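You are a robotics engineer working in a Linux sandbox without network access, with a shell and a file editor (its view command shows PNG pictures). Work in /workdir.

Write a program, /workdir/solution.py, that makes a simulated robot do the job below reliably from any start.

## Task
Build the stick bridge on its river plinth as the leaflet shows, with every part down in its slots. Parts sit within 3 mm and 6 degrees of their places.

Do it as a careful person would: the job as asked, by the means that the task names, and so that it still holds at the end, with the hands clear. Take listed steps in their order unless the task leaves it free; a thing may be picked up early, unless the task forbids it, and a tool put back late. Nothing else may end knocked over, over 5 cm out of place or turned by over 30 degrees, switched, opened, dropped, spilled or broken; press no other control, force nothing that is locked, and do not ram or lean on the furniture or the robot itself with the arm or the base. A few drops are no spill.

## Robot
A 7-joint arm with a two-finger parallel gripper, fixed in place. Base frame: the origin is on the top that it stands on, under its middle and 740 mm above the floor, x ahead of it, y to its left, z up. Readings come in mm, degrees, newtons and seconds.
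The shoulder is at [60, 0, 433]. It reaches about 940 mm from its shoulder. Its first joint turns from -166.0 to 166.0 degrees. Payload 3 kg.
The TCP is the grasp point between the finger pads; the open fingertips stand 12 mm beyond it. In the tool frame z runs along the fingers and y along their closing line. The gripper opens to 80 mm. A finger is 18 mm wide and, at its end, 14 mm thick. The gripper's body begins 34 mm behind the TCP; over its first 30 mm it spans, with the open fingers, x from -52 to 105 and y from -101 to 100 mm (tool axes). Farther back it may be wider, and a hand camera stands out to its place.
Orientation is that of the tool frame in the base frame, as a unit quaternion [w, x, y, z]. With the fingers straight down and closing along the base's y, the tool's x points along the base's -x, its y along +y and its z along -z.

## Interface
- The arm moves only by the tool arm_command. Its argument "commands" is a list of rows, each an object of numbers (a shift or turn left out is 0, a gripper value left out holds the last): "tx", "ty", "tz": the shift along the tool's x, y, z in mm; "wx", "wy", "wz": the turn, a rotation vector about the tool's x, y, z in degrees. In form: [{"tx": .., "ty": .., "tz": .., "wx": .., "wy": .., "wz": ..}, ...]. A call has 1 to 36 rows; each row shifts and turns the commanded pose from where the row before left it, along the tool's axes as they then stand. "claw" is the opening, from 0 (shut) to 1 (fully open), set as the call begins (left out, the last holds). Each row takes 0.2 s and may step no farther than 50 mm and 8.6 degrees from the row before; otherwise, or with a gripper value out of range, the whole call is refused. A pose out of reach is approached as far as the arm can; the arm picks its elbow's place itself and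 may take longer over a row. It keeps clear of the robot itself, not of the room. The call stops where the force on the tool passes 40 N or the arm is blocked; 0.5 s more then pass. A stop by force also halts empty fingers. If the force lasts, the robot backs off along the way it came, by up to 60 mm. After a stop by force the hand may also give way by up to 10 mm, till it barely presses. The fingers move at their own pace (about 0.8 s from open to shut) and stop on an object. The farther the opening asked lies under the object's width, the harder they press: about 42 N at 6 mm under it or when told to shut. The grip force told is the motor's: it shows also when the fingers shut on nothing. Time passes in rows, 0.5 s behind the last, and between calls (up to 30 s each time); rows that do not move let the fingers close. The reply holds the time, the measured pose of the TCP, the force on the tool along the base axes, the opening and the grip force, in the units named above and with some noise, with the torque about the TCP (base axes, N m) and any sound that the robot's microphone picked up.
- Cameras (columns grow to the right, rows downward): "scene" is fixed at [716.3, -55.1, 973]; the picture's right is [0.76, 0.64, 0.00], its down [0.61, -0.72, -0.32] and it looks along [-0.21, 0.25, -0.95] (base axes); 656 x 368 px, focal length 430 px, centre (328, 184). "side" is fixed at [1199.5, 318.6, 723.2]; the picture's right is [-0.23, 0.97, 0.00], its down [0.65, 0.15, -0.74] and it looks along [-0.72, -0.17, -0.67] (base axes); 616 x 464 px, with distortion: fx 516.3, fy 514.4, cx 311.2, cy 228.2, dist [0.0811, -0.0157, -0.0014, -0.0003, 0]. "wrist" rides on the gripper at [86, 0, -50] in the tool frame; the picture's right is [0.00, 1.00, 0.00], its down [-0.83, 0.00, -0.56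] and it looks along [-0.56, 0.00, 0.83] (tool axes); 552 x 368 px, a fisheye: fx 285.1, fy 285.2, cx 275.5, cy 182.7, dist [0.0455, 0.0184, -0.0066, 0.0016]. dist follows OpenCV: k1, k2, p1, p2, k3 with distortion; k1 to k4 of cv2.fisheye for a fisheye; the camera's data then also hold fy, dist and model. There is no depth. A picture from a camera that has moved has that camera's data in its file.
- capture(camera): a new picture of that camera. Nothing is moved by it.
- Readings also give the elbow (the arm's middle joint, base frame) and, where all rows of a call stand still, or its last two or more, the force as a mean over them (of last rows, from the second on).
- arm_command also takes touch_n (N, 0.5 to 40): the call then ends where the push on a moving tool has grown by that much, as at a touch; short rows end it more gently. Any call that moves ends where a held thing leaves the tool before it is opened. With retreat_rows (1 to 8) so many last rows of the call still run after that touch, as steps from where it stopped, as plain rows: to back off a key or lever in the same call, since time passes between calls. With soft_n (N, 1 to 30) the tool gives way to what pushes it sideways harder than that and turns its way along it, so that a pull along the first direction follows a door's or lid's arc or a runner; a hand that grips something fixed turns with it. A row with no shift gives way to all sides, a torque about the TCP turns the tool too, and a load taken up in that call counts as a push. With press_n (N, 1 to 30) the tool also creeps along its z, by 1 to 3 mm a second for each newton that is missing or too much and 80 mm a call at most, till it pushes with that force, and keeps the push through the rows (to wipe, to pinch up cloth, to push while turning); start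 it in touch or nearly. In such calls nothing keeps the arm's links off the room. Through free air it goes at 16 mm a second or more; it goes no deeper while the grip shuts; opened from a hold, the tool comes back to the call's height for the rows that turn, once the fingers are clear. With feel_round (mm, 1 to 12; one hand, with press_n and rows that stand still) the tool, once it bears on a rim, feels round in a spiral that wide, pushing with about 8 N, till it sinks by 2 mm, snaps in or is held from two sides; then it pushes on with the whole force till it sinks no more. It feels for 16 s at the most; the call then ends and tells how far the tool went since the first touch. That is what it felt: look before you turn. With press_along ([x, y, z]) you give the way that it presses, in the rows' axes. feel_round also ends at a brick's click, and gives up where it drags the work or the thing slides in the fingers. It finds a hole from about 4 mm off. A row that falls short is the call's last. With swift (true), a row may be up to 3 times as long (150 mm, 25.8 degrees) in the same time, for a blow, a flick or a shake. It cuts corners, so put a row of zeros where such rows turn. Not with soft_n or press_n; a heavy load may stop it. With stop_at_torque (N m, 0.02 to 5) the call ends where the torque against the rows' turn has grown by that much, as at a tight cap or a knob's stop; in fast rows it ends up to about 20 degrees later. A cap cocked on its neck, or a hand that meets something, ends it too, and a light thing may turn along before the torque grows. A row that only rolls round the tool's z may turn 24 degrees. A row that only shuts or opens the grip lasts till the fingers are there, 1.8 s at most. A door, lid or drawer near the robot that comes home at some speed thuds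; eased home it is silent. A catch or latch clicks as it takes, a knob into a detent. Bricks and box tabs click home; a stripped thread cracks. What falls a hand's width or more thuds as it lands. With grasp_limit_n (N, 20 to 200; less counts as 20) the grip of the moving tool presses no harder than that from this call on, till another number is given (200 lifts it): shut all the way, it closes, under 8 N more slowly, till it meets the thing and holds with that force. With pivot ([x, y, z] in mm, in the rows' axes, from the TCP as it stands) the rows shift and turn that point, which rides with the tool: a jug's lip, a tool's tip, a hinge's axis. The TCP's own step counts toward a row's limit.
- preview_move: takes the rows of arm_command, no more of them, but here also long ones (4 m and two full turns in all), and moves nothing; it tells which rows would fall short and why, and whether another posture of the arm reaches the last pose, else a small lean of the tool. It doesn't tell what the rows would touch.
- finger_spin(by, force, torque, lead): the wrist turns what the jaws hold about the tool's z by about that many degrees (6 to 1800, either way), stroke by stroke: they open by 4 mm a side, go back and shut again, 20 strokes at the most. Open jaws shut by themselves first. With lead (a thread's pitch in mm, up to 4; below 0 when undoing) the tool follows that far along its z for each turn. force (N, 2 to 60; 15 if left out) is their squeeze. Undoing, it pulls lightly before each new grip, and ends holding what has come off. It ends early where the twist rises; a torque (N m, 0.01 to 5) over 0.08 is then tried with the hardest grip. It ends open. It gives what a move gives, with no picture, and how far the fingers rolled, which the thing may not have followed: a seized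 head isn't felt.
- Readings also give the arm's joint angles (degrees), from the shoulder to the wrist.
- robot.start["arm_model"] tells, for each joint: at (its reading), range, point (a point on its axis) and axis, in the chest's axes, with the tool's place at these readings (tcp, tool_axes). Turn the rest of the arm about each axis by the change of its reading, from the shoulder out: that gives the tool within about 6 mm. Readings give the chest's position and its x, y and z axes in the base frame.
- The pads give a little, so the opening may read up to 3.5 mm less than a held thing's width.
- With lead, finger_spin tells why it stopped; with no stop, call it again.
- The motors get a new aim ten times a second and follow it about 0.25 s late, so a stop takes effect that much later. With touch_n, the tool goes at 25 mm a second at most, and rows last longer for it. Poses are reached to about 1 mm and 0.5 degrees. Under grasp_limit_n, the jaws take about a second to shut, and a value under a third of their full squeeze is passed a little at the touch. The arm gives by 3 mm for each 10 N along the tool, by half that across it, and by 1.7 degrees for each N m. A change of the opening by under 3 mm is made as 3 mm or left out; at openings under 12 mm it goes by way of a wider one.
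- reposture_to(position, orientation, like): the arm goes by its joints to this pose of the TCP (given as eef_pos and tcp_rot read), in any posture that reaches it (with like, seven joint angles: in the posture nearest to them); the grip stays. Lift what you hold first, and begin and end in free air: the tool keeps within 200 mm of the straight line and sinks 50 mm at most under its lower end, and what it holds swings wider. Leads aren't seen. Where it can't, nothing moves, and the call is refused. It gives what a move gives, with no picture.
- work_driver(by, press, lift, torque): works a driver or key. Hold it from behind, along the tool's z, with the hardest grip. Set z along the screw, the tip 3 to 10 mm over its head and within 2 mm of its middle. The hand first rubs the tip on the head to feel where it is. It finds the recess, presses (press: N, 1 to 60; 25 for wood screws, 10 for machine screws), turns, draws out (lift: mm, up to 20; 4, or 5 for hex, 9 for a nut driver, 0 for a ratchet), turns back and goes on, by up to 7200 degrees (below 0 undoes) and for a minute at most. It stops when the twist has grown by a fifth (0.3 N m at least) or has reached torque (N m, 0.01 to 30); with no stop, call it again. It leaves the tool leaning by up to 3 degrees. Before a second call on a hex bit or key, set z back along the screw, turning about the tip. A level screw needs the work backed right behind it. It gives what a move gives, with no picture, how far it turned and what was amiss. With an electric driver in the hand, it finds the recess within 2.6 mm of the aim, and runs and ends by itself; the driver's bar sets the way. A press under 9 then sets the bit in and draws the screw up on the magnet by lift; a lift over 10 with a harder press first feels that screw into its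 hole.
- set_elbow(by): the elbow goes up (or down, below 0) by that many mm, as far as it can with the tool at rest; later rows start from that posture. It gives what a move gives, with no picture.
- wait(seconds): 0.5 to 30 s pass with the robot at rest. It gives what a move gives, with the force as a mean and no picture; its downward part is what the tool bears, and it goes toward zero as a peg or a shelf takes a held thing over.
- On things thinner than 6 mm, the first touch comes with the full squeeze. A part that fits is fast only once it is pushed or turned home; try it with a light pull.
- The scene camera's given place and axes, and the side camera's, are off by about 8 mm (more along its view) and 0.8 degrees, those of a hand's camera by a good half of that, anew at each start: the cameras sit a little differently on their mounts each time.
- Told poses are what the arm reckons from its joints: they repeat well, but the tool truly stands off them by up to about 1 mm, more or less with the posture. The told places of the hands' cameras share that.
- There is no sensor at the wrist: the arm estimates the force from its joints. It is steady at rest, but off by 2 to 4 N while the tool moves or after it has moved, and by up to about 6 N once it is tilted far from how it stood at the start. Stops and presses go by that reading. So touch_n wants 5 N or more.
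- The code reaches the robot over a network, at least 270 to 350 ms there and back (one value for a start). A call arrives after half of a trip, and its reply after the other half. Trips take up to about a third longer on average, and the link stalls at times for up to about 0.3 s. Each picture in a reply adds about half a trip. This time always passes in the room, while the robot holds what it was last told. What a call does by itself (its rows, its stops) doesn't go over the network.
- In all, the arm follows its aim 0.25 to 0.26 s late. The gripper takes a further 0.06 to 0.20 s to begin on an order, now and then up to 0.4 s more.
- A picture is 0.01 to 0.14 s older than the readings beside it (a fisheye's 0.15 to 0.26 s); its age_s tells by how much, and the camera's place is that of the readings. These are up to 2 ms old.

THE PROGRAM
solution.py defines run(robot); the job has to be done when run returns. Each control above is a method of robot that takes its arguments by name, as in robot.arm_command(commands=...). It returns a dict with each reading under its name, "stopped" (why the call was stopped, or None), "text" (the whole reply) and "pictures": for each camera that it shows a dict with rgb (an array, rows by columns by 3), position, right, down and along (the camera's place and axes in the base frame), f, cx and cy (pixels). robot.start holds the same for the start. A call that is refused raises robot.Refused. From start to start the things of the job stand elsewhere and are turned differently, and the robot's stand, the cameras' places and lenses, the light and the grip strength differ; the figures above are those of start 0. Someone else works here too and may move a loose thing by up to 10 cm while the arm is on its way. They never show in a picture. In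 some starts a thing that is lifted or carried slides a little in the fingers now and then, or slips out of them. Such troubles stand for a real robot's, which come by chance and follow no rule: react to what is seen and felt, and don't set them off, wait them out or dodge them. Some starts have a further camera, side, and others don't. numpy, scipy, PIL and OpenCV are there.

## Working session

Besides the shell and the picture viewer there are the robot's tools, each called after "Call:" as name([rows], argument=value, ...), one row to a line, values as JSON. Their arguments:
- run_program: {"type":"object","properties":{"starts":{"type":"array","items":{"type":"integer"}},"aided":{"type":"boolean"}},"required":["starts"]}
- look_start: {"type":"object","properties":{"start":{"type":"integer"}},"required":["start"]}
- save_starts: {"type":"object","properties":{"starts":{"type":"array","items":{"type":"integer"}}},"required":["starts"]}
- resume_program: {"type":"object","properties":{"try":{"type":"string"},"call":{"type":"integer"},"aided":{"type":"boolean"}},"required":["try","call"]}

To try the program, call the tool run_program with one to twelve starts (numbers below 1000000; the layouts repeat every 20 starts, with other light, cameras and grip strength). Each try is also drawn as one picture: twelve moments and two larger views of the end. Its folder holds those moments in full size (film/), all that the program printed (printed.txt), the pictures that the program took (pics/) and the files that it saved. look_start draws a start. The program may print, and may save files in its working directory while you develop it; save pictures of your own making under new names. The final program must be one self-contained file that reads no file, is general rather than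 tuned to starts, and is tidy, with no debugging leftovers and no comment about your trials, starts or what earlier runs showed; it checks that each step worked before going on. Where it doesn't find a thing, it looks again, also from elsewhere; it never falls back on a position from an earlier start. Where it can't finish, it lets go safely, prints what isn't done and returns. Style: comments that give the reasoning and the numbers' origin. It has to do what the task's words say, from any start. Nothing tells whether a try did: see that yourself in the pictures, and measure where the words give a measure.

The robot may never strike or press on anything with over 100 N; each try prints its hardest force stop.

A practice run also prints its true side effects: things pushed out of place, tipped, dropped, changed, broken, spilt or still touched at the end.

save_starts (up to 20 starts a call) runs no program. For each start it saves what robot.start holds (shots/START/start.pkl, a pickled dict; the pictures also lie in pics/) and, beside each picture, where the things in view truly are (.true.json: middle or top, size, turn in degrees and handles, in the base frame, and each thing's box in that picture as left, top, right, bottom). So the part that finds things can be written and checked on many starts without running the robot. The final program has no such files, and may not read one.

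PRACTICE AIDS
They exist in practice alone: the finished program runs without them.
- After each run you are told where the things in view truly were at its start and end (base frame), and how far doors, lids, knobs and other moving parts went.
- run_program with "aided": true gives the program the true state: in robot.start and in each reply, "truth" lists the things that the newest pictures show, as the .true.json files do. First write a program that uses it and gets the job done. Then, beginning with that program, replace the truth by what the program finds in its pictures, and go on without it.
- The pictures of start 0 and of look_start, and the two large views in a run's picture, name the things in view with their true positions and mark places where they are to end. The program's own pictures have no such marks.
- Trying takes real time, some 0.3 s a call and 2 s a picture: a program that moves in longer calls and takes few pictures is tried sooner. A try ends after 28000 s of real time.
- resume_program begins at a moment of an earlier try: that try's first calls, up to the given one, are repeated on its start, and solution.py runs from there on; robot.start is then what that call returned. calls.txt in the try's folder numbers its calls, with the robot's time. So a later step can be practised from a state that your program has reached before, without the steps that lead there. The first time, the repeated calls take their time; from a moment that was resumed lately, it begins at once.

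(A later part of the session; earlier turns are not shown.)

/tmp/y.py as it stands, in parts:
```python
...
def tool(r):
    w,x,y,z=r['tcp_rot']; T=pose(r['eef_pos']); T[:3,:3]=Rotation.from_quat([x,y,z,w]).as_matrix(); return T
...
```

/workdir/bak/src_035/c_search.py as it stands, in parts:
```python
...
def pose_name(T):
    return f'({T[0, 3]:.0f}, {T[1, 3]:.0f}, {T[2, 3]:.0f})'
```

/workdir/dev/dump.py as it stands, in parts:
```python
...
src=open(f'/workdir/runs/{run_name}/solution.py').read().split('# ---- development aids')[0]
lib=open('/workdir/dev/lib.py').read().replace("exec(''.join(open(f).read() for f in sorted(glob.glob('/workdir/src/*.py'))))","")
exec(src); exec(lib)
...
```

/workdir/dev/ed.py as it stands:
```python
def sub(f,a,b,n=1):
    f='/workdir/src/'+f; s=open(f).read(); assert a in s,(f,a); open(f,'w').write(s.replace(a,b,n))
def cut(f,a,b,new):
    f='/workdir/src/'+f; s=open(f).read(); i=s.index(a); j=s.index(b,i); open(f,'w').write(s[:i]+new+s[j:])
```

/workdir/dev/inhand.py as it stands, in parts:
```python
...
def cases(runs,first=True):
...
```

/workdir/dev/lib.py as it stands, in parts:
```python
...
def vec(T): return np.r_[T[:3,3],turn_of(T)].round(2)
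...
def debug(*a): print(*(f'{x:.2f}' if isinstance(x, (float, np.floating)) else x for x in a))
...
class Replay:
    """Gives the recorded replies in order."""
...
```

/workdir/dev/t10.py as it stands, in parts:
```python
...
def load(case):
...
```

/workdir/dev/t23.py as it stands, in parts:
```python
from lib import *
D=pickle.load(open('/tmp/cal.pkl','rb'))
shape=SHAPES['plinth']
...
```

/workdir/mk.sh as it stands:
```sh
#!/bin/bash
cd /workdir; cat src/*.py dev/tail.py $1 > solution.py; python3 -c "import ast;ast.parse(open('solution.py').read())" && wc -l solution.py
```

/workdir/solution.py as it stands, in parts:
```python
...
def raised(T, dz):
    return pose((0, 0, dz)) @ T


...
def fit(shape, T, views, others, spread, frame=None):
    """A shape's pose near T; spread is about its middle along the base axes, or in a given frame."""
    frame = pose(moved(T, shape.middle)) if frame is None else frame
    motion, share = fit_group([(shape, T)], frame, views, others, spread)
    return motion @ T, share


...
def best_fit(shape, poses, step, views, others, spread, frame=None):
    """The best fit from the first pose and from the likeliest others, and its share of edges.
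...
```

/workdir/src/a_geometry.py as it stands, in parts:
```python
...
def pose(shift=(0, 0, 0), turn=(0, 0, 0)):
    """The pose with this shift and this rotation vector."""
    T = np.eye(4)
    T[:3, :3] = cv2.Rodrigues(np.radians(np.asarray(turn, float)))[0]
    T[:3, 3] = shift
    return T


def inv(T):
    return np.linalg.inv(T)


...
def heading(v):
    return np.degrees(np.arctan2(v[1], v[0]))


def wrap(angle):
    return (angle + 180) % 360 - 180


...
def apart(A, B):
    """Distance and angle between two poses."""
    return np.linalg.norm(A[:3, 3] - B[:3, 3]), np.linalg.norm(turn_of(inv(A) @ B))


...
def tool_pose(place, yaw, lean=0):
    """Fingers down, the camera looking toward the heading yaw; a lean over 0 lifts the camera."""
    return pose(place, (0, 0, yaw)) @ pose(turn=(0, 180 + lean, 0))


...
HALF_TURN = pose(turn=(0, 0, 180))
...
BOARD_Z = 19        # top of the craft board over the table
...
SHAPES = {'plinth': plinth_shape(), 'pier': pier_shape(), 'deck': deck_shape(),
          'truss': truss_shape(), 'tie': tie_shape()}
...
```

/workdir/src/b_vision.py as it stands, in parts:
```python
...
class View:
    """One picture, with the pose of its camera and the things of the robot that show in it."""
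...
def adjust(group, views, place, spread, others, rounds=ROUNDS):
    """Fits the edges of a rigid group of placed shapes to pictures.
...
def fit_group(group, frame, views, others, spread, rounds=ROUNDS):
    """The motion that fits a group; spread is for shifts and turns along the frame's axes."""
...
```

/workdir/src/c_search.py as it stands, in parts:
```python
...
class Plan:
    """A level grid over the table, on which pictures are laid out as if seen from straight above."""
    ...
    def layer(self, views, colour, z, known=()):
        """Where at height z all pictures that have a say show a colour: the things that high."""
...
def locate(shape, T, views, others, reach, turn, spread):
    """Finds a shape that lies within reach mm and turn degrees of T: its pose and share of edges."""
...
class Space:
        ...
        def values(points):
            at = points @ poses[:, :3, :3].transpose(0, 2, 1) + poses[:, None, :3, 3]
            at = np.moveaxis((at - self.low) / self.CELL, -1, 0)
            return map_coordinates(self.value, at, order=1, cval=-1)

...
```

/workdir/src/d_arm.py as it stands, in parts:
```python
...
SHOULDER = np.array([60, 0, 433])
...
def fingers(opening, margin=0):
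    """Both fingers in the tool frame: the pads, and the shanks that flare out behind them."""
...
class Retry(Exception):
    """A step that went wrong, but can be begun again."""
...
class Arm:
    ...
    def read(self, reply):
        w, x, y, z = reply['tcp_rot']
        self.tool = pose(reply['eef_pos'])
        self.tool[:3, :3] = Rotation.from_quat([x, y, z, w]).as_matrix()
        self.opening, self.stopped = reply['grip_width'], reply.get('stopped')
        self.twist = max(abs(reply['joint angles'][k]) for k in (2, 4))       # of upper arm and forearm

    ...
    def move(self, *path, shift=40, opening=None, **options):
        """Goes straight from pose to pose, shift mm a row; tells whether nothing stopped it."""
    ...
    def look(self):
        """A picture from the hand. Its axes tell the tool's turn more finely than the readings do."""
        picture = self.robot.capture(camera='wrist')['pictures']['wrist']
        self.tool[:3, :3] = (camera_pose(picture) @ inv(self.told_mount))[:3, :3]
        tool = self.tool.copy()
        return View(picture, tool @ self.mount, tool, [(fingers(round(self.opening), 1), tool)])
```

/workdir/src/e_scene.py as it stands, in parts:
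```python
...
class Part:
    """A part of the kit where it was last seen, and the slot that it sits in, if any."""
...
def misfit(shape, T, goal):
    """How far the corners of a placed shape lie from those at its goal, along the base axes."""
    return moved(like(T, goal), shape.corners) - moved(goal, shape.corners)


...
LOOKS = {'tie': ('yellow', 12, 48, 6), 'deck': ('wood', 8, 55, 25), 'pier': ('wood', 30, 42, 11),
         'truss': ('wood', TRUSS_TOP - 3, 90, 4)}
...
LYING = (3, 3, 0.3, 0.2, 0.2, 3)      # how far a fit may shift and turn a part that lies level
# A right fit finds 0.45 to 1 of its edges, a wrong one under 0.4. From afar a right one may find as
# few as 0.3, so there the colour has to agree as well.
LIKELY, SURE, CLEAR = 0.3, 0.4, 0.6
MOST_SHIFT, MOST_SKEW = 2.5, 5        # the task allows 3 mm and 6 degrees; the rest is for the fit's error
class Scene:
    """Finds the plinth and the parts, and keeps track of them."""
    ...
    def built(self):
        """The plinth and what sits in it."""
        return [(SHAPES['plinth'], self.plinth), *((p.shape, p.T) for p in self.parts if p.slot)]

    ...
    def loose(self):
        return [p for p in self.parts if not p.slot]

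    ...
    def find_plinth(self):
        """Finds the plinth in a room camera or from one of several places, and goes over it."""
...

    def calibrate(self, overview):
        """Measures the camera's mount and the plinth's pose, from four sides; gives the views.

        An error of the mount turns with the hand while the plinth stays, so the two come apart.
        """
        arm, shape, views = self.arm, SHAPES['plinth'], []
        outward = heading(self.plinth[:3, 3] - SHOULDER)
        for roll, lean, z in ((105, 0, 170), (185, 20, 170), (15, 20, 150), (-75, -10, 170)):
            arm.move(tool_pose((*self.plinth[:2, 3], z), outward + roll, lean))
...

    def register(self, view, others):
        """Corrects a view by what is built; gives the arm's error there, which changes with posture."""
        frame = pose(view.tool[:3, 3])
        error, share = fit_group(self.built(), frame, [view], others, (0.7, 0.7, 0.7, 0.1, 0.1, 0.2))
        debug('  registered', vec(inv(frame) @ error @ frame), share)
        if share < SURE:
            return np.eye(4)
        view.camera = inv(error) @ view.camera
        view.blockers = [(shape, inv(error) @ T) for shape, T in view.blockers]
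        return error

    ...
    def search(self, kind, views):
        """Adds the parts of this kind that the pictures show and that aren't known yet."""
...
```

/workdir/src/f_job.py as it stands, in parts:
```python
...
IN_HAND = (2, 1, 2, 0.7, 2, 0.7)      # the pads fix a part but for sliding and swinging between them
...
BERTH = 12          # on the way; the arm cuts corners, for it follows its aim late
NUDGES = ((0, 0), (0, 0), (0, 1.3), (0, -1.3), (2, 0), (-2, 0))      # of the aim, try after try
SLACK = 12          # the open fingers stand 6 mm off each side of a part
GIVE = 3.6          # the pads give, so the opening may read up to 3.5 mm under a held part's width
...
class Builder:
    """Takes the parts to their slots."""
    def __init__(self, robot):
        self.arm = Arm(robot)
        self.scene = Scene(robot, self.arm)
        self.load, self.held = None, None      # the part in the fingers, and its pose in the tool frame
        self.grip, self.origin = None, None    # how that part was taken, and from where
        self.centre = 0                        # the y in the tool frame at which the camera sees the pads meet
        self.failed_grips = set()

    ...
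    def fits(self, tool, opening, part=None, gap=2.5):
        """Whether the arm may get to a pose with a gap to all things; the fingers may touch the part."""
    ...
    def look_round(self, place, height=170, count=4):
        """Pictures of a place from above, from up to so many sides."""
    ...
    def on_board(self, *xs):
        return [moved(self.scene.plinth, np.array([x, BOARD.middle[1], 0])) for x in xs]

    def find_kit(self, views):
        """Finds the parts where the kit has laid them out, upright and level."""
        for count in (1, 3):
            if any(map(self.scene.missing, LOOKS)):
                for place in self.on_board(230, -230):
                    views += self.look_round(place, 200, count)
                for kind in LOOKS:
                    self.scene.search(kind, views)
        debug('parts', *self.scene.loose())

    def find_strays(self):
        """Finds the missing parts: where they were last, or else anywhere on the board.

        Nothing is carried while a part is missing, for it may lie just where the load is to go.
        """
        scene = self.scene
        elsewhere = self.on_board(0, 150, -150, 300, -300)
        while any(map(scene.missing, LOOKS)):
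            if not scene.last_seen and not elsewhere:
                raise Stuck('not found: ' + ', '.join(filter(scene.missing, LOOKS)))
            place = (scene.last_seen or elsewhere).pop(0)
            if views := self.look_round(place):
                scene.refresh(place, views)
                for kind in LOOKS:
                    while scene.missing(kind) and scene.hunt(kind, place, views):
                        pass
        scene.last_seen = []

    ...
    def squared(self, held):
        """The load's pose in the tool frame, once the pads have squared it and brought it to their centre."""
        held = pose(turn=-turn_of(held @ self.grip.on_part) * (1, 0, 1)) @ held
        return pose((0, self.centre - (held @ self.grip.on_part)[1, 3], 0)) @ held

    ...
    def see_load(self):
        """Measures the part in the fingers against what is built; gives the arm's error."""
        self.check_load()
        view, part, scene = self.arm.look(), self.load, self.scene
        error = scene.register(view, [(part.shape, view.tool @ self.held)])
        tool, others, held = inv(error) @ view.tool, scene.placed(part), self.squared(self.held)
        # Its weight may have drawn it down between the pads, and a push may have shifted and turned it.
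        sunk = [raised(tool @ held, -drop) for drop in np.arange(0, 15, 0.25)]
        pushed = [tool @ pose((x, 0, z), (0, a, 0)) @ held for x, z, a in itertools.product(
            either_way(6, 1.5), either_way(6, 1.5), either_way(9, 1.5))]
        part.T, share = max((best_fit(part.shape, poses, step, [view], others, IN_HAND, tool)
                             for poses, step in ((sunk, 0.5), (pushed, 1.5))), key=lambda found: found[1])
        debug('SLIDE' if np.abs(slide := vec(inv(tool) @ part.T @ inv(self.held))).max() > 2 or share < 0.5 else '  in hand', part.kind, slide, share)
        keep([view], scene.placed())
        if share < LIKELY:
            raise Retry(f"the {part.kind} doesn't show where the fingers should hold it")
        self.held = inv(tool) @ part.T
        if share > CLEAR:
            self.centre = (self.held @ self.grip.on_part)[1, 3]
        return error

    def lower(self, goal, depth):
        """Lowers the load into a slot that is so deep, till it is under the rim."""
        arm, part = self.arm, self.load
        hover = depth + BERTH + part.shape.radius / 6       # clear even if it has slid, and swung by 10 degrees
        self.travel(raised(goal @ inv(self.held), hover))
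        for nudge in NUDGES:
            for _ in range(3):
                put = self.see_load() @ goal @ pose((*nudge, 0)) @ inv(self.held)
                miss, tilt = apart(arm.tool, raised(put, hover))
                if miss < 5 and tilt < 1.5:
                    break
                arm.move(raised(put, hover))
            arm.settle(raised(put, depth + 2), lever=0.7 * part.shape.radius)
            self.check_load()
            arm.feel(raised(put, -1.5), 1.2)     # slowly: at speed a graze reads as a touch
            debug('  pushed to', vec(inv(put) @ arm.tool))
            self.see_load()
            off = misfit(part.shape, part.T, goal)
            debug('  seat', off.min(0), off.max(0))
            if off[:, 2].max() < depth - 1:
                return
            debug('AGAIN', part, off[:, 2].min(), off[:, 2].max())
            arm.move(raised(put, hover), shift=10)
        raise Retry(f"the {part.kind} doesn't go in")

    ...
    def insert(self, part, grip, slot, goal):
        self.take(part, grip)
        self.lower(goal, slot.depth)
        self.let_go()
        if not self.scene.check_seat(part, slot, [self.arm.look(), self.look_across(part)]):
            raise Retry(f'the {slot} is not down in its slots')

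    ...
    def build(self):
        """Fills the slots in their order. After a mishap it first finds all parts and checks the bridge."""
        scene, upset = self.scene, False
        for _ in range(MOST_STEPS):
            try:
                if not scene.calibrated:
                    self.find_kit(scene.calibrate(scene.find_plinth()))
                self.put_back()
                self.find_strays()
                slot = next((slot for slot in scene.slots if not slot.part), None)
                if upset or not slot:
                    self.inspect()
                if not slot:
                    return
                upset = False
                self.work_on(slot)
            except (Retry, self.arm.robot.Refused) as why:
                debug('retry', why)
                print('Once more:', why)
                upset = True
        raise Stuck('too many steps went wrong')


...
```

```bash
cd /workdir; cp -r src bak/src_040; cat > /tmp/e1.py <<'E'
import sys; sys.path.insert(0,'/workdir/dev')
from ed import *
f='/workdir/src/e_scene.py'
cut(f,"    def calibrate(self, overview):","    def register(self, view, others):",'''    def view_plinth(self):
        """Finds the plinth and which way round it lies; gives pictures of it from four sides and above."""
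        views = [self.find_plinth()]
        self.plinth = pose((*self.plinth[:2, 3], BOARD_Z), (0, 0, heading(self.plinth[:3, 0])))
        outward = heading(self.plinth[:3, 3] - SHOULDER)
        for roll, lean, z in ((105, 0, 170), (185, 20, 170), (15, 20, 150), (-75, -10, 170)):
            self.arm.move(tool_pose((*self.plinth[:2, 3], z), outward + roll, lean))
            views.append(self.arm.look())
        # The plinth's y is to point at the leaflet: that is the side with less board.
        plan = Plan(self.plinth, 300, 250, 5)
        if np.sum(plan.layer(views, 'board', BOARD_Z) * plan.y) > 0:
            self.plinth = self.plinth @ HALF_TURN
        return views

    def calibrate(self, views):
        """Measures the camera's mount and the plinth's pose, and corrects the views by that.

        An error of the mount turns with the hand while the plinth stays, so the two come apart. Only
        their turns about the vertical don't: those need views from places that lie far apart.
        """
        shape = SHAPES['plinth']
        sights = {view: locate(shape, self.plinth, [view], [], 16, 1.5, (5, 5, 8, 1, 1, 2)) for view in views}
        sights = {view: T for view, (T, share) in sights.items() if share > CLEAR}

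        def plinth(x):
            return self.plinth @ pose(x[6:9], x[9:])

        def seen_in(view, x):
            """Where the plinth shows to a camera that is taken to sit on its told mount."""
            return view.camera @ inv(view.camera @ pose(x[:3], x[3:6])) @ plinth(x)

        # The unknowns are the mount's error, as large as the camera's data allow, and the plinth's pose:
        # it lies level on the board.
        spread = np.array([6, 6, 6, 0.7, 0.7, 0.7, 10, 10, 0.3, 0.1, 0.1, 2])
        rough = least_squares(lambda x: np.concatenate(
            [misfit(shape, T, seen_in(view, x))[:8].ravel() for view, T in sights.items()]
            + [x / spread]), np.zeros(12), loss='soft_l1').x
        x, share = adjust([(shape, np.eye(4))], sights, lambda x, view: seen_in(view, rough + x), spread, [])
        if share < SURE or len(sights) < 4:
            raise Retry("the pictures of the plinth don't agree")
        x += rough
        self.plinth, self.calibrated = plinth(x), True
        self.arm.mount = self.arm.mount @ pose(x[:3], x[3:6])
        for view in views:
            view.camera = view.tool @ self.arm.mount
        debug('calibrated', x, share, pose_name(self.plinth), heading(self.plinth[:3, 0]), len(sights))

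''')
f='/workdir/src/f_job.py'
cut(f,"    def find_kit(self, views):","    def find_strays(self):",'''    def find_kit(self):
        """Finds the plinth, and the parts where the kit has laid them out, upright and level."""
        scene = self.scene
        views = scene.view_plinth()
        for count in (1, 3):
            if any(map(scene.missing, LOOKS)):
                for place in self.on_board(230, -230):
                    views += self.look_round(place, 200, count)
                if not scene.calibrated:
                    scene.calibrate(views)
                for kind in LOOKS:
                    scene.search(kind, views)
        debug('parts', *scene.loose())

''')
sub(f,"self.find_kit(scene.calibrate(scene.find_plinth()))","self.find_kit()")
E
cat dev/ed.py; python3 /tmp/e1.py; sed -n '/def locate/,/^def pin/p' src/c_search.py
cd dev; cat > t25.py <<'E'
from lib import *
import lib, inhand
lib.debug=lambda *a:None
D=pickle.load(open('/tmp/cal.pkl','rb')); E=[]
for run in D:
    R=Replay(run); B=Builder(R); sc=B.scene
    try:
        views=sc.view_plinth()
        caps=[i for i,(n,k,r) in enumerate(R.log) if n=='capture' and i>=R.i][:2]
        for i in caps:
            R.i=i; B.arm.read([r for n,k,r in R.log[:i] if 'eef_pos' in r][-1]); views.append(B.arm.look())
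        sc.calibrate(views)
    except Exception as e: print(run,repr(e)); continue
    h=heading(sc.plinth[:3,0]); P=D[run][2]
    cs=[c for c in inhand.cases([run]) if c['kind'] in('pier','tie','deck') and c['share']>0.6]
    E.append(np.r_[wrap(h-round(heading(P[:3,0])/45)*45),np.median([vec(B.arm.mount@inv(c['C'])@c['true']@c['on_part']) for c in cs],0)])
    if abs(E[-1][0])>.25: print(run,E[-1].round(2))
E=np.array(E); print(len(E),E.mean(0).round(2)); print(E.std(0).round(2)); print(np.abs(E).max(0).round(2))
E
python3 t25.py
```

```text
def sub(f,a,b,n=1):
    f='/workdir/src/'+f; s=open(f).read(); assert a in s,(f,a); open(f,'w').write(s.replace(a,b,n))
def cut(f,a,b,new):
    f='/workdir/src/'+f; s=open(f).read(); i=s.index(a); j=s.index(b,i); open(f,'w').write(s[:i]+new+s[j:])
def locate(shape, T, views, others, reach, turn, spread):
    """Finds a shape that lies within reach mm and turn degrees of T: its pose and share of edges."""
    step, at = max(reach / 5, 1), pose(moved(T, shape.middle))
    turned = [at @ pose(turn=(0, 0, a)) @ inv(at) @ T
              for a in either_way(turn, np.degrees(step / shape.radius))]
    shifts = [pose((x, y, 0)) for x, y in itertools.product(either_way(reach, step), repeat=2)]
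    poses = (np.array(shifts)[:, None] @ turned).reshape(-1, 4, 4)
    return best_fit(shape, poses, step, views, others, spread)


def pin_down(shape, T, views, others, spread):
035_start262 AttributeError("'Scene' object has no attribute 'view_plinth'")
035_start263 AttributeError("'Scene' object has no attribute 'view_plinth'")
035_start267 AttributeError("'Scene' object has no attribute 'view_plinth'")
035_start275 AttributeError("'Scene' object has no attribute 'view_plinth'")
036_start300 AttributeError("'Scene' object has no attribute 'view_plinth'")
036_start301 AttributeError("'Scene' object has no attribute 'view_plinth'")
036_start302 AttributeError("'Scene' object has no attribute 'view_plinth'")
036_start303 AttributeError("'Scene' object has no attribute 'view_plinth'")
036_start304 AttributeError("'Scene' object has no attribute 'view_plinth'")
036_start306 AttributeError("'Scene' object has no attribute 'view_plinth'")
036_start307 AttributeError("'Scene' object has no attribute 'view_plinth'")
036_start308 AttributeError("'Scene' object has no attribute 'view_plinth'")
036_start309 AttributeError("'Scene' object has no attribute 'view_plinth'")
036_start310 AttributeError("'Scene' object has no attribute 'view_plinth'")
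036_start311 AttributeError("'Scene' object has no attribute 'view_plinth'")
036_start312 AttributeError("'Scene' object has no attribute 'view_plinth'")
039_start404 AttributeError("'Scene' object has no attribute 'view_plinth'")
039_start406 AttributeError("'Scene' object has no attribute 'view_plinth'")
039_start411 AttributeError("'Scene' object has no attribute 'view_plinth'")
039_start412 AttributeError("'Scene' object has no attribute 'view_plinth'")
040_start420 AttributeError("'Scene' object has no attribute 'view_plinth'")
040_start421 AttributeError("'Scene' object has no attribute 'view_plinth'")
040_start423 AttributeError("'Scene' object has no attribute 'view_plinth'")
040_start427 AttributeError("'Scene' object has no attribute 'view_plinth'")
040_start429 AttributeError("'Scene' object has no attribute 'view_plinth'")
040_start431 AttributeError("'Scene' object has no attribute 'view_plinth'")
040_start432 AttributeError("'Scene' object has no attribute 'view_plinth'")
040_start434 AttributeError("'Scene' object has no attribute 'view_plinth'")
040_start435 AttributeError("'Scene' object has no attribute 'view_plinth'")
040_start436 AttributeError("'Scene' object has no attribute 'view_plinth'")
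040_start438 AttributeError("'Scene' object has no attribute 'view_plinth'")
040_start439 AttributeError("'Scene' object has no attribute 'view_plinth'")
0 nan
nanTraceback (most recent call last):
  File "/tmp/e1.py", line 4, in <module>
    cut(f,"    def calibrate(self, overview):","    def register(self, view, others):",'''    def view_plinth(self):
    ~~~^^^^^^^^^^^^^^^^^^^^^^^^^^^^^^^^^^^^^^^^^^^^^^^^^^^^^^^^^^^^^^^^^^^^^^^^^^^^^^^^^^^^^^^^^^^^^^^^^^^^^^^^^^^^^
            """Finds the plinth and which way round it lies; gives pictures of it from four sides and above."""
            ^^^^^^^^^^^^^^^^^^^^^^^^^^^^^^^^^^^^^^^^^^^^^^^^^^^^^^^^^^^^^^^^^^^^^^^^^^^^^^^^^^^^^^^^^^^^^^^^^^^
    ...<44 lines>...
    
    
    ''')
    ^^^^
  File "/workdir/dev/ed.py", line 4, in cut
    f='/workdir/src/'+f; s=open(f).read(); i=s.index(a); j=s.index(b,i); open(f,'w').write(s[:i]+new+s[j:])
                           ~~~~^^^
FileNotFoundError: [Errno 2] No such file or directory: '/workdir/src//workdir/src/e_scene.py'
/workdir/dev/t25.py:18: RuntimeWarning: Mean of empty slice.
  E=np.array(E); print(len(E),E.mean(0).round(2)); print(E.std(0).round(2)); print(np.abs(E).max(0).round(2))
numpy/_core/_methods.py:144: RuntimeWarning: invalid value encountered in scalar divide
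  ret = ret.dtype.type(ret / rcount)
numpy/_core/_methods.py:222: RuntimeWarning: Degrees of freedom <= 0 for slice
  ret = _var(a, axis=axis, dtype=dtype, out=out, ddof=ddof,
numpy/_core/_methods.py:180: RuntimeWarning: invalid value encountered in divide
  arrmean = um.true_divide(arrmean, div, out=arrmean,
numpy/_core/_methods.py:214: RuntimeWarning: invalid value encountered in scalar divide
  ret = ret.dtype.type(ret / rcount)
Traceback (most recent call last):
  File "/workdir/dev/t25.py", line 18, in <module>
    E=np.array(E); print(len(E),E.mean(0).round(2)); print(E.std(0).round(2)); print(np.abs(E).max(0).round(2))
                                                                                     ~~~~~~~~~~~~~^^^
ValueError: zero-size array to reduction operation maximum which has no identity
```

```bash
cd /workdir; sed -i "s#'/workdir/src/e_scene.py'#'e_scene.py'#; s#'/workdir/src/f_job.py'#'f_job.py'#" /tmp/e1.py; python3 /tmp/e1.py && cd dev && python3 t25.py 2>&1 | tail -15
```

```text
036_start312 [ 0.5   0.03 -0.38  0.55  0.11 -0.06 -0.08]
040_start435 [ 0.41 -0.41  1.21  0.25  0.25  0.06  0.37]
32 [ 0.06  0.24  0.18 -0.14  0.05 -0.02 -0.05]
[0.13 0.31 0.31 0.45 0.1  0.21 0.13]
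[0.5  1.04 1.21 0.97 0.32 0.42 0.37]
```

```bash
cd /workdir; cat > /tmp/e2.py <<'E'
import sys; sys.path.insert(0,'/workdir/dev')
from ed import *
cut('e_scene.py',"        frame = pose(view.tool[:3, 3])\n","        view.camera = inv(error) @ view.camera",'''        error, best = np.eye(4), SURE
        for start in (pose((x, y, 0)) for x, y in ((0, 0), (2.5, 0), (-2.5, 0), (0, 2.5), (0, -2.5))):
            motion, share = fit_group([(shape, start @ T) for shape, T in self.built()],
                                      pose(view.tool[:3, 3]), [view], others, (0.7, 0.7, 0.7, 0.1, 0.1, 0.2))
            if share > best:
                error, best = motion @ start, share
            if share > CLEAR:
                break
        debug('  registered', vec(pose(-view.tool[:3, 3]) @ error @ pose(view.tool[:3, 3])), best)
''')
sub('e_scene.py','''# A right fit finds 0.45 to 1 of its edges, a wrong one under 0.4. From afar a right one may find as
# few as 0.3, so there the colour has to agree as well.
''','''# A right fit finds 0.45 to 1 of its edges, a wrong one under 0.4. From afar a right one may find as
# few as 0.3, so there the colour has to agree as well. Over 0.6 there is no need to seek a better one.
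''')
E
python3 /tmp/e2.py; cd dev; cat > t26.py <<'E'
from lib import *
import inhand
for c in inhand.cases(['040_start435'],first=False):
    if c['kind']!='deck': continue
    sc=Scene(None,None); sc.plinth=c['others'][0][1]
    for k,T in c['others'][1:]:
        p=Part(k,T); p.slot=abs((inv(sc.plinth)@T)[1,3])<40 and abs((inv(sc.plinth)@T)[0,3])<130; sc.parts.append(p)
    v=View(c['pic'],c['C'],c['tool'],[(fingers(round(c['op']),1),c['tool'])])
    print(c['name'],end=''); sc.register(v,[(SHAPES['deck'],c['true'])])
E
python3 t26.py | awk 'NR%3==0'
```

```text
040_435/175  registered [ 0.35 -4.11 -1.01 -0.02 -0.02  0.05] 0.84
040_435/188  registered [ 0.42 -4.2  -1.12  0.01 -0.08  0.04] 0.75
040_435/199  registered [ 0.61 -4.28 -1.29 -0.02 -0.07 -0.11] 0.88
040_435/215  registered [ 0.65 -4.19 -1.24  0.03 -0.1  -0.02] 0.80
040_435/262  registered [ 0.8  -4.1  -1.22 -0.01 -0.06 -0.16] 0.84
040_435/275  registered [ 0.88 -4.12 -1.32  0.03 -0.07 -0.1 ] 0.72
040_435/284  registered [ 0.83 -4.18 -0.74 -0.01 -0.04 -0.11] 0.81
040_435/299  registered [ 0.95 -4.14 -1.29  0.01 -0.07 -0.05] 0.75
040_435/343  registered [ 0.91 -4.33 -1.3  -0.01 -0.05 -0.14] 0.81
040_435/359  registered [ 0.97 -2.33 -1.22 -0.01 -0.06  0.07] 0.72
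040_435/369  registered [ 0.91 -4.03 -1.26  0.   -0.05 -0.13] 0.78
040_435/409  registered [ 1.25 -4.24 -1.11 -0.   -0.05 -0.09] 0.81
040_435/453  registered [ 1.08 -4.08 -1.28  0.02 -0.07 -0.05] 0.73
040_435/492  registered [ 1.42 -3.91 -1.17 -0.01 -0.06 -0.12] 0.84
040_435/506  registered [ 0.98 -4.12 -1.22  0.02 -0.07 -0.09] 0.70
040_435/517  registered [ 0.98 -3.95 -1.14  0.01 -0.06 -0.11] 0.80
040_435/531  registered [ 1.28 -4.04 -1.18  0.04 -0.07 -0.06] 0.71
040_435/570  registered [ 1.5  -4.07 -1.33  0.03 -0.05 -0.12] 0.83
040_435/607  registered [ 1.33 -4.34 -1.01  0.01 -0.05 -0.18] 0.84
040_435/620  registered [ 0.99 -2.21 -1.01  0.02 -0.04  0.01] 0.71
040_435/647  registered [ 0.02  0.02 -0.08  0.01 -0.02  0.02] 0.76
```

```bash
cd /workdir/dev; cat > t27.py <<'E'
import re,glob,collections
import numpy as np
rows=[]
for f in sorted(glob.glob('/workdir/runs/0[234]*/debug.txt')):
    L=open(f).read().split('\n'); kind=None; seat=None; n=0
    for l in L:
        if m:=re.search(r'TAKE (\w+)',l): kind=m.group(1); seat=None; n=0
        if m:=re.search(r'seat \[([^\]]*)\] \[([^\]]*)\]',l): seat=(float(m.group(1).split()[2]),float(m.group(2).split()[2])); n+=1
        if 'AGAIN' in l: rows.append((kind,*seat,'again',f.split('/')[3])); seat=None
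        if seat and (' placed ' in l or 'UNSEATED' in l): rows.append((kind,*seat,'ok' if ' placed ' in l else 'BAD',f.split('/')[3])); seat=None
for kind in('pier','deck','truss','tie'):
    print(kind)
    for lo,hi in((-20,-3),(-3,-1.5),(-1.5,2),(2,4),(4,5),(5,6),(6,7),(7,8),(8,9),(9,30)):
        c=collections.Counter(r[3] for r in rows if r[0]==kind and lo<=r[2]<hi and '435' not in r[4])
        if c: print('  ',lo,hi,dict(c))
print([r for r in rows if r[3]=='BAD' and '435' not in r[4]])
print([r for r in rows if r[1]<-2.5 and '435' not in r[4]])
E
python3 t27.py
```

```text
pier
   -3 -1.5 {'ok': 1}
   -1.5 2 {'ok': 206}
   2 4 {'ok': 1}
   4 5 {'ok': 9}
   5 6 {'ok': 11}
   6 7 {'again': 2}
   7 8 {'again': 1}
   9 30 {'again': 10}
deck
   -1.5 2 {'ok': 137}
   7 8 {'BAD': 1}
truss
   -1.5 2 {'ok': 110}
   2 4 {'ok': 12}
   4 5 {'ok': 1}
   5 6 {'BAD': 2, 'ok': 1}
   6 7 {'ok': 1}
   9 30 {'again': 18}
tie
   -1.5 2 {'ok': 170}
   2 4 {'ok': 4}
   4 5 {'ok': 2}
   5 6 {'BAD': 1}
[('truss', 4.65, 5.13, 'BAD', '026_start211'), ('tie', 4.86, 5.14, 'BAD', '030_start247'), ('truss', -5.9, 5.15, 'BAD', '036_start312'), ('deck', -5.86, 7.58, 'BAD', '040_start429')]
[('truss', -3.67, 2.71, 'ok', '021_start60'), ('truss', -5.9, 5.15, 'BAD', '036_start312'), ('truss', -3.18, 3.06, 'ok', '039_start404'), ('deck', -5.86, 7.58, 'BAD', '040_start429')]
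```

```bash
cd /workdir/dev; awk -F'[][]' '$2>=322 && $2<=346' ../runs/040_start429/debug.txt | cut -c1-170; cat t20.py
```

```text
[323] TAKE deck at (382, 541, 74) [-27.     0.    10.39 173.87  -0.    46.59] [ 0. -0. -0.]
[326]   close look [ 0.03  0.08 -6.62 -3.76 -0.01 -0.02] 0.90
[329]   gripped 50.20 [ 0.14 -0.28 -0.48 -0.2   0.2   0.15]
[333]   registered [-0.6   0.17 -0.2   0.    0.   -0.12] 0.86
[333] SLIDE deck [-5.46  0.41 -4.95  0.03 -7.22  0.07] 0.91
[335]   registered [-0.41  0.22 -0.3   0.   -0.02 -0.07] 0.82
[335]   in hand deck [-0.97 -0.28  1.32 -0.28  1.26  0.14] 0.91
[337]   registered [-0.23  0.21  0.14 -0.   -0.01 -0.05] 0.71
[337]   in hand deck [ 0.01  0.05 -0.   -0.05 -0.01 -0.02] 0.92
[339]   pushed to [-1.85  0.14  0.86  0.   -0.05 -0.34]
[340]   registered [-0.43  0.62 -0.07 -0.01 -0.01 -0.1 ] 0.65
[340] SLIDE deck [-0.59 -0.02 -0.4   0.18  6.88 -0.02] 0.85
[340]   seat [-0.17 -0.61 -5.86] [0.62 1.54 7.58]
[345]   registered [-0.41  0.25  0.02 -0.03 -0.02 -0.07] 0.76
[345]   registered [ 0.15  0.03 -0.16  0.01  0.06 -0.11] 0.68
[345] UNSEATED deck at (57, 0, 34) of the plinth [-0.92  1.07 -2.64 -1.46 -5.63 -1.82] 3.35 0.44
[345] retry the deck at (57, 0, 34) of the plinth is not down in its slots
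exec(open('t19.py').read().split("V=dict")[0])
def w2(shape,held,tool,view,others): return best_fit(shape,grid_poses(tool,held,either_way(14,2),either_way(14,2),either_way(20,2)),2,[view],others,IN_HAND,tool)
V=dict(sunk=sunk,near=near,w2=w2)
rng=np.random.default_rng(2); stat=collections.Counter()
for c in pickle.load(open('/tmp/inhand2.pkl','rb')):
    kind=c['kind']
    if (kind in('truss','deck'))!=(sys.argv[1]=='truss'): continue
    shape=SHAPES[kind]; tool=c['tool']; view=View(c['pic'],c['C'],tool,[(fingers(round(c['op']),1),tool)])
    others=[(SHAPES[k],T) for k,T in c['others']]; true=c['true']
    for case in ('none','drop','bump','swing'):
        held=inv(tool)@raised(true,dict(none=0,drop=rng.uniform(3,11),bump=-1,swing=rng.uniform(2,6))[case])
        held=pose((rng.normal(0,.5),0,0),(0,rng.normal(0,1)+rng.choice((-1,1))*dict(bump=3.5,swing=rng.uniform(5,14)).get(case,0),0))@held
        held=squared(c['on_part'],held,(inv(tool)@true@c['on_part'])[1,3])
        res={k:f(shape,held,tool,view,others) for k,f in V.items()}
        out={}
        out['sn']=max(res['sunk'],res['near'],key=lambda r:r[1])
        out['sw']=max(res['sunk'],res['w2'],key=lambda r:r[1])
        for m in (0,0.02): out[m]=res[max(res,key=lambda k:res[k][1]-m*list(res).index(k))]
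        stat[kind,case]+=1
        for k,r in out.items(): stat[(kind,case),k]+=np.abs(moved(true-r[0],shape.corners)).max()>3.5
for key in [k for k in stat if isinstance(k[0],str)]: print(key,stat[key],{k:int(stat[key,k]) for k in out})
```

```bash
cd /workdir/dev; sed -n 1,14p t19.py; cat > t28.py <<'E'
exec(open('t19.py').read().split("V=dict")[0])
import inhand
for c in inhand.cases(['040_start429'],first=False):
    if not c['name'].endswith(('333','335','337','340')): continue
    shape=SHAPES['deck']; tool=c['tool']; view=View(c['pic'],c['C'],tool,[(fingers(round(c['op']),1),tool)])
    others=[(SHAPES[k],T) for k,T in c['others']]
    held=inv(c['on_part'])
    for f in (sunk,near):
        T,s=f(shape,held,tool,view,others); print(c['name'],f.__name__,vec(inv(tool)@T@inv(held)),round(s,3))
    print('   logged',vec(inv(tool)@c['true']@inv(held)),c['share'])
E
python3 t28.py
```

```text
from lib import *
from t18 import squared
def grid_poses(tool,held,xs,zs,As):
    sh=np.array([pose((x,0,z)) for x,z in itertools.product(xs,zs)]); sw=np.array([pose(turn=(0,a,0))@held for a in As])
    return (tool@sh[:,None]@sw).reshape(-1,4,4)
def near(shape,held,tool,view,others): return best_fit(shape,grid_poses(tool,held,either_way(6,1.5),either_way(6,1.5),either_way(9,1.5)),1.5,[view],others,IN_HAND,tool)
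def sunk(shape,held,tool,view,others,step=1):
    poses=[raised(tool@held,-d) for d in np.arange(0,15,0.25)]
    return best_fit(shape,poses,0.5,[view],others,IN_HAND,tool)
def sunk2(shape,held,tool,view,others):
    poses=[raised(T,-d) for T in grid_poses(tool,held,either_way(2,1),[0],either_way(3,1.5)) for d in np.r_[np.arange(0,15,0.5),-0.5,-1,-1.5,-2]]
    return best_fit(shape,poses,1,[view],others,IN_HAND,tool)
def wide(shape,held,tool,view,others): return best_fit(shape,grid_poses(tool,held,either_way(13.5,1.5),either_way(13.5,1.5),either_way(19,1)),1.5,[view],others,IN_HAND,tool)
V=dict(near=near,sunk=sunk,sunk2=sunk2,wide=wide)
040_429/333 sunk [ 0.78  0.57  2.2  -0.2  -6.6   0.16] 0.842
040_429/333 near [-7.2   0.58 -3.81 -0.22 -6.5   0.14] 0.939
   logged [-5.67  0.79 -4.48  0.04 -7.42  0.07] 0.91
040_429/335 sunk [ 1.02  0.57  2.05 -0.13 -5.69  0.22] 0.769
040_429/335 near [-7.35  0.56 -3.63 -0.21 -6.3   0.19] 0.875
   logged [-6.74  0.47 -3.04 -0.24 -6.16  0.22] 0.91
040_429/337 sunk [ 1.01  0.52  2.05 -0.09 -5.42  0.22] 0.852
040_429/337 near [ 1.33  0.5   2.85 -0.12 -6.12  0.32] 0.885
   logged [-6.73  0.52 -3.05 -0.28 -6.17  0.21] 0.92
040_429/340 sunk [ 0.22  0.36  1.98 -0.25  0.91  0.46] 0.831
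040_429/340 near [ 0.22  0.36  1.98 -0.25  0.91  0.46] 0.831
   logged [-7.64  0.5  -2.61 -0.1   0.71  0.19] 0.85
```

```bash
cd /workdir/dev; python3 - <<'E'
s=open('t20.py').read()
s=s.replace("V=dict(sunk=sunk,near=near,w2=w2)","V=dict(sunk=sunk,near=near)")
s=s.replace("        out['sw']=max(res['sunk'],res['w2'],key=lambda r:r[1])\n","")
s=s.replace("for m in (0,0.02): out[m]=res[max(res,key=lambda k:res[k][1]-m*list(res).index(k))]","for m in (0.01,0.02): out[m]=max(res.values(),key=lambda r:r[1]-m*np.linalg.norm((r[0]@inv(held)-tool)[:2,3]))")
open('t29.py','w').write(s)
E
(timeout 560 python3 t29.py truss > /tmp/o1 & timeout 560 python3 t29.py pier > /tmp/o2; wait); cat /tmp/o1 /tmp/o2
```

```text
('deck', 'none') 18 {'sn': 0, 0.01: 0, 0.02: 0}
('deck', 'drop') 18 {'sn': 0, 0.01: 0, 0.02: 0}
('deck', 'bump') 18 {'sn': 0, 0.01: 0, 0.02: 0}
('deck', 'swing') 18 {'sn': 1, 0.01: 1, 0.02: 1}
('truss', 'none') 17 {'sn': 0, 0.01: 0, 0.02: 0}
('truss', 'drop') 17 {'sn': 1, 0.01: 1, 0.02: 1}
('truss', 'bump') 17 {'sn': 2, 0.01: 2, 0.02: 2}
('truss', 'swing') 17 {'sn': 13, 0.01: 13, 0.02: 13}
('pier', 'none') 21 {'sn': 0, 0.01: 0, 0.02: 0}
('pier', 'drop') 21 {'sn': 0, 0.01: 0, 0.02: 0}
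('pier', 'bump') 21 {'sn': 0, 0.01: 0, 0.02: 0}
('pier', 'swing') 21 {'sn': 0, 0.01: 0, 0.02: 0}
('tie', 'none') 33 {'sn': 0, 0.01: 0, 0.02: 0}
('tie', 'drop') 33 {'sn': 2, 0.01: 2, 0.02: 2}
('tie', 'bump') 33 {'sn': 5, 0.01: 4, 0.02: 4}
('tie', 'swing') 33 {'sn': 8, 0.01: 8, 0.02: 8}
```

```bash
cd /workdir; cat > /tmp/e3.py <<'E'
import sys; sys.path.insert(0,'/workdir/dev')
from ed import *
f='f_job.py'
cut(f,"        part.T, share = max((best_fit(part.shape, poses, step,","        debug('SLIDE'",'''        fits = [best_fit(part.shape, poses, step, [view], others, IN_HAND, tool)
                for poses, step in ((sunk, 0.5), (pushed, 1.5))]
        # A deck fits nearly as well one plank on, so each mm sideways in the fingers counts against a fit.
        sideways = [np.linalg.norm((T @ inv(held) - tool)[:2, 3]) for T, _ in fits]
        part.T, share = fits[np.argmax([share - 0.02 * mm for (_, share), mm in zip(fits, sideways)])]
''')
cut(f,"            off = misfit(part.shape, part.T, goal)\n","            arm.move(raised(put, hover), shift=10)",'''            heights = misfit(part.shape, part.T, goal)[:, 2]
            debug('  seat', misfit(part.shape, part.T, goal).min(0), misfit(part.shape, part.T, goal).max(0))
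            if heights.max() < ENTERED and np.ptp(heights) < depth:
                return
            debug('AGAIN', part, heights.min(), heights.max())
''')
sub(f,"SLACK = 12 ","ENTERED = 6         # a part that is this near its seat is under the rim of the shallowest slots\nSLACK = 12 ")
sub(f,"        hover = depth + BERTH + part.shape.radius / 6       # clear even if it has slid, and swung by 10 degrees\n","        hover = depth + BERTH + part.shape.radius / 6     # clear of the rim even if it swings by 10 degrees\n")
sub(f,'''"""The load's pose in the tool frame, once the pads have squared it and brought it to their centre."""''','''"""The load's pose in the tool frame, once the pads have squared and centred it."""''')
sub(f,"self.centre = 0                        # the y in the tool frame at which the camera sees the pads meet","self.centre = 0                        # the tool's y at which the camera sees the pads meet")
E
python3 /tmp/e3.py; ./final.sh; awk 'length>110' solution.py; python3 dev/unused.py; ./mk.sh; cat final.sh
```

```text
1674 solution.py
python3.13: No module named pyflakes
42:    return Rotation.from_matrix(T[:3, :3]).as_rotvec(degrees=True)
610:    jitter[:, :3, :3] = Rotation.from_rotvec(RANDOM.normal(0, step / levers, (len(poses), 3))).as_matrix()
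unused def run
unused arg place view
undefined set()
1737 solution.py
#!/bin/bash
cd /workdir; cat src/*.py | grep -vE '^\s*(debug|keep)\(' > solution.py
python3 -c "import ast;ast.parse(open('solution.py').read())" && wc -l solution.py; awk 'length>110{print FNR": "length}' solution.py; python3 -m pyflakes solution.py 2>&1 | head; grep -nE 'debug|keep\(|vec\(' solution.py
```

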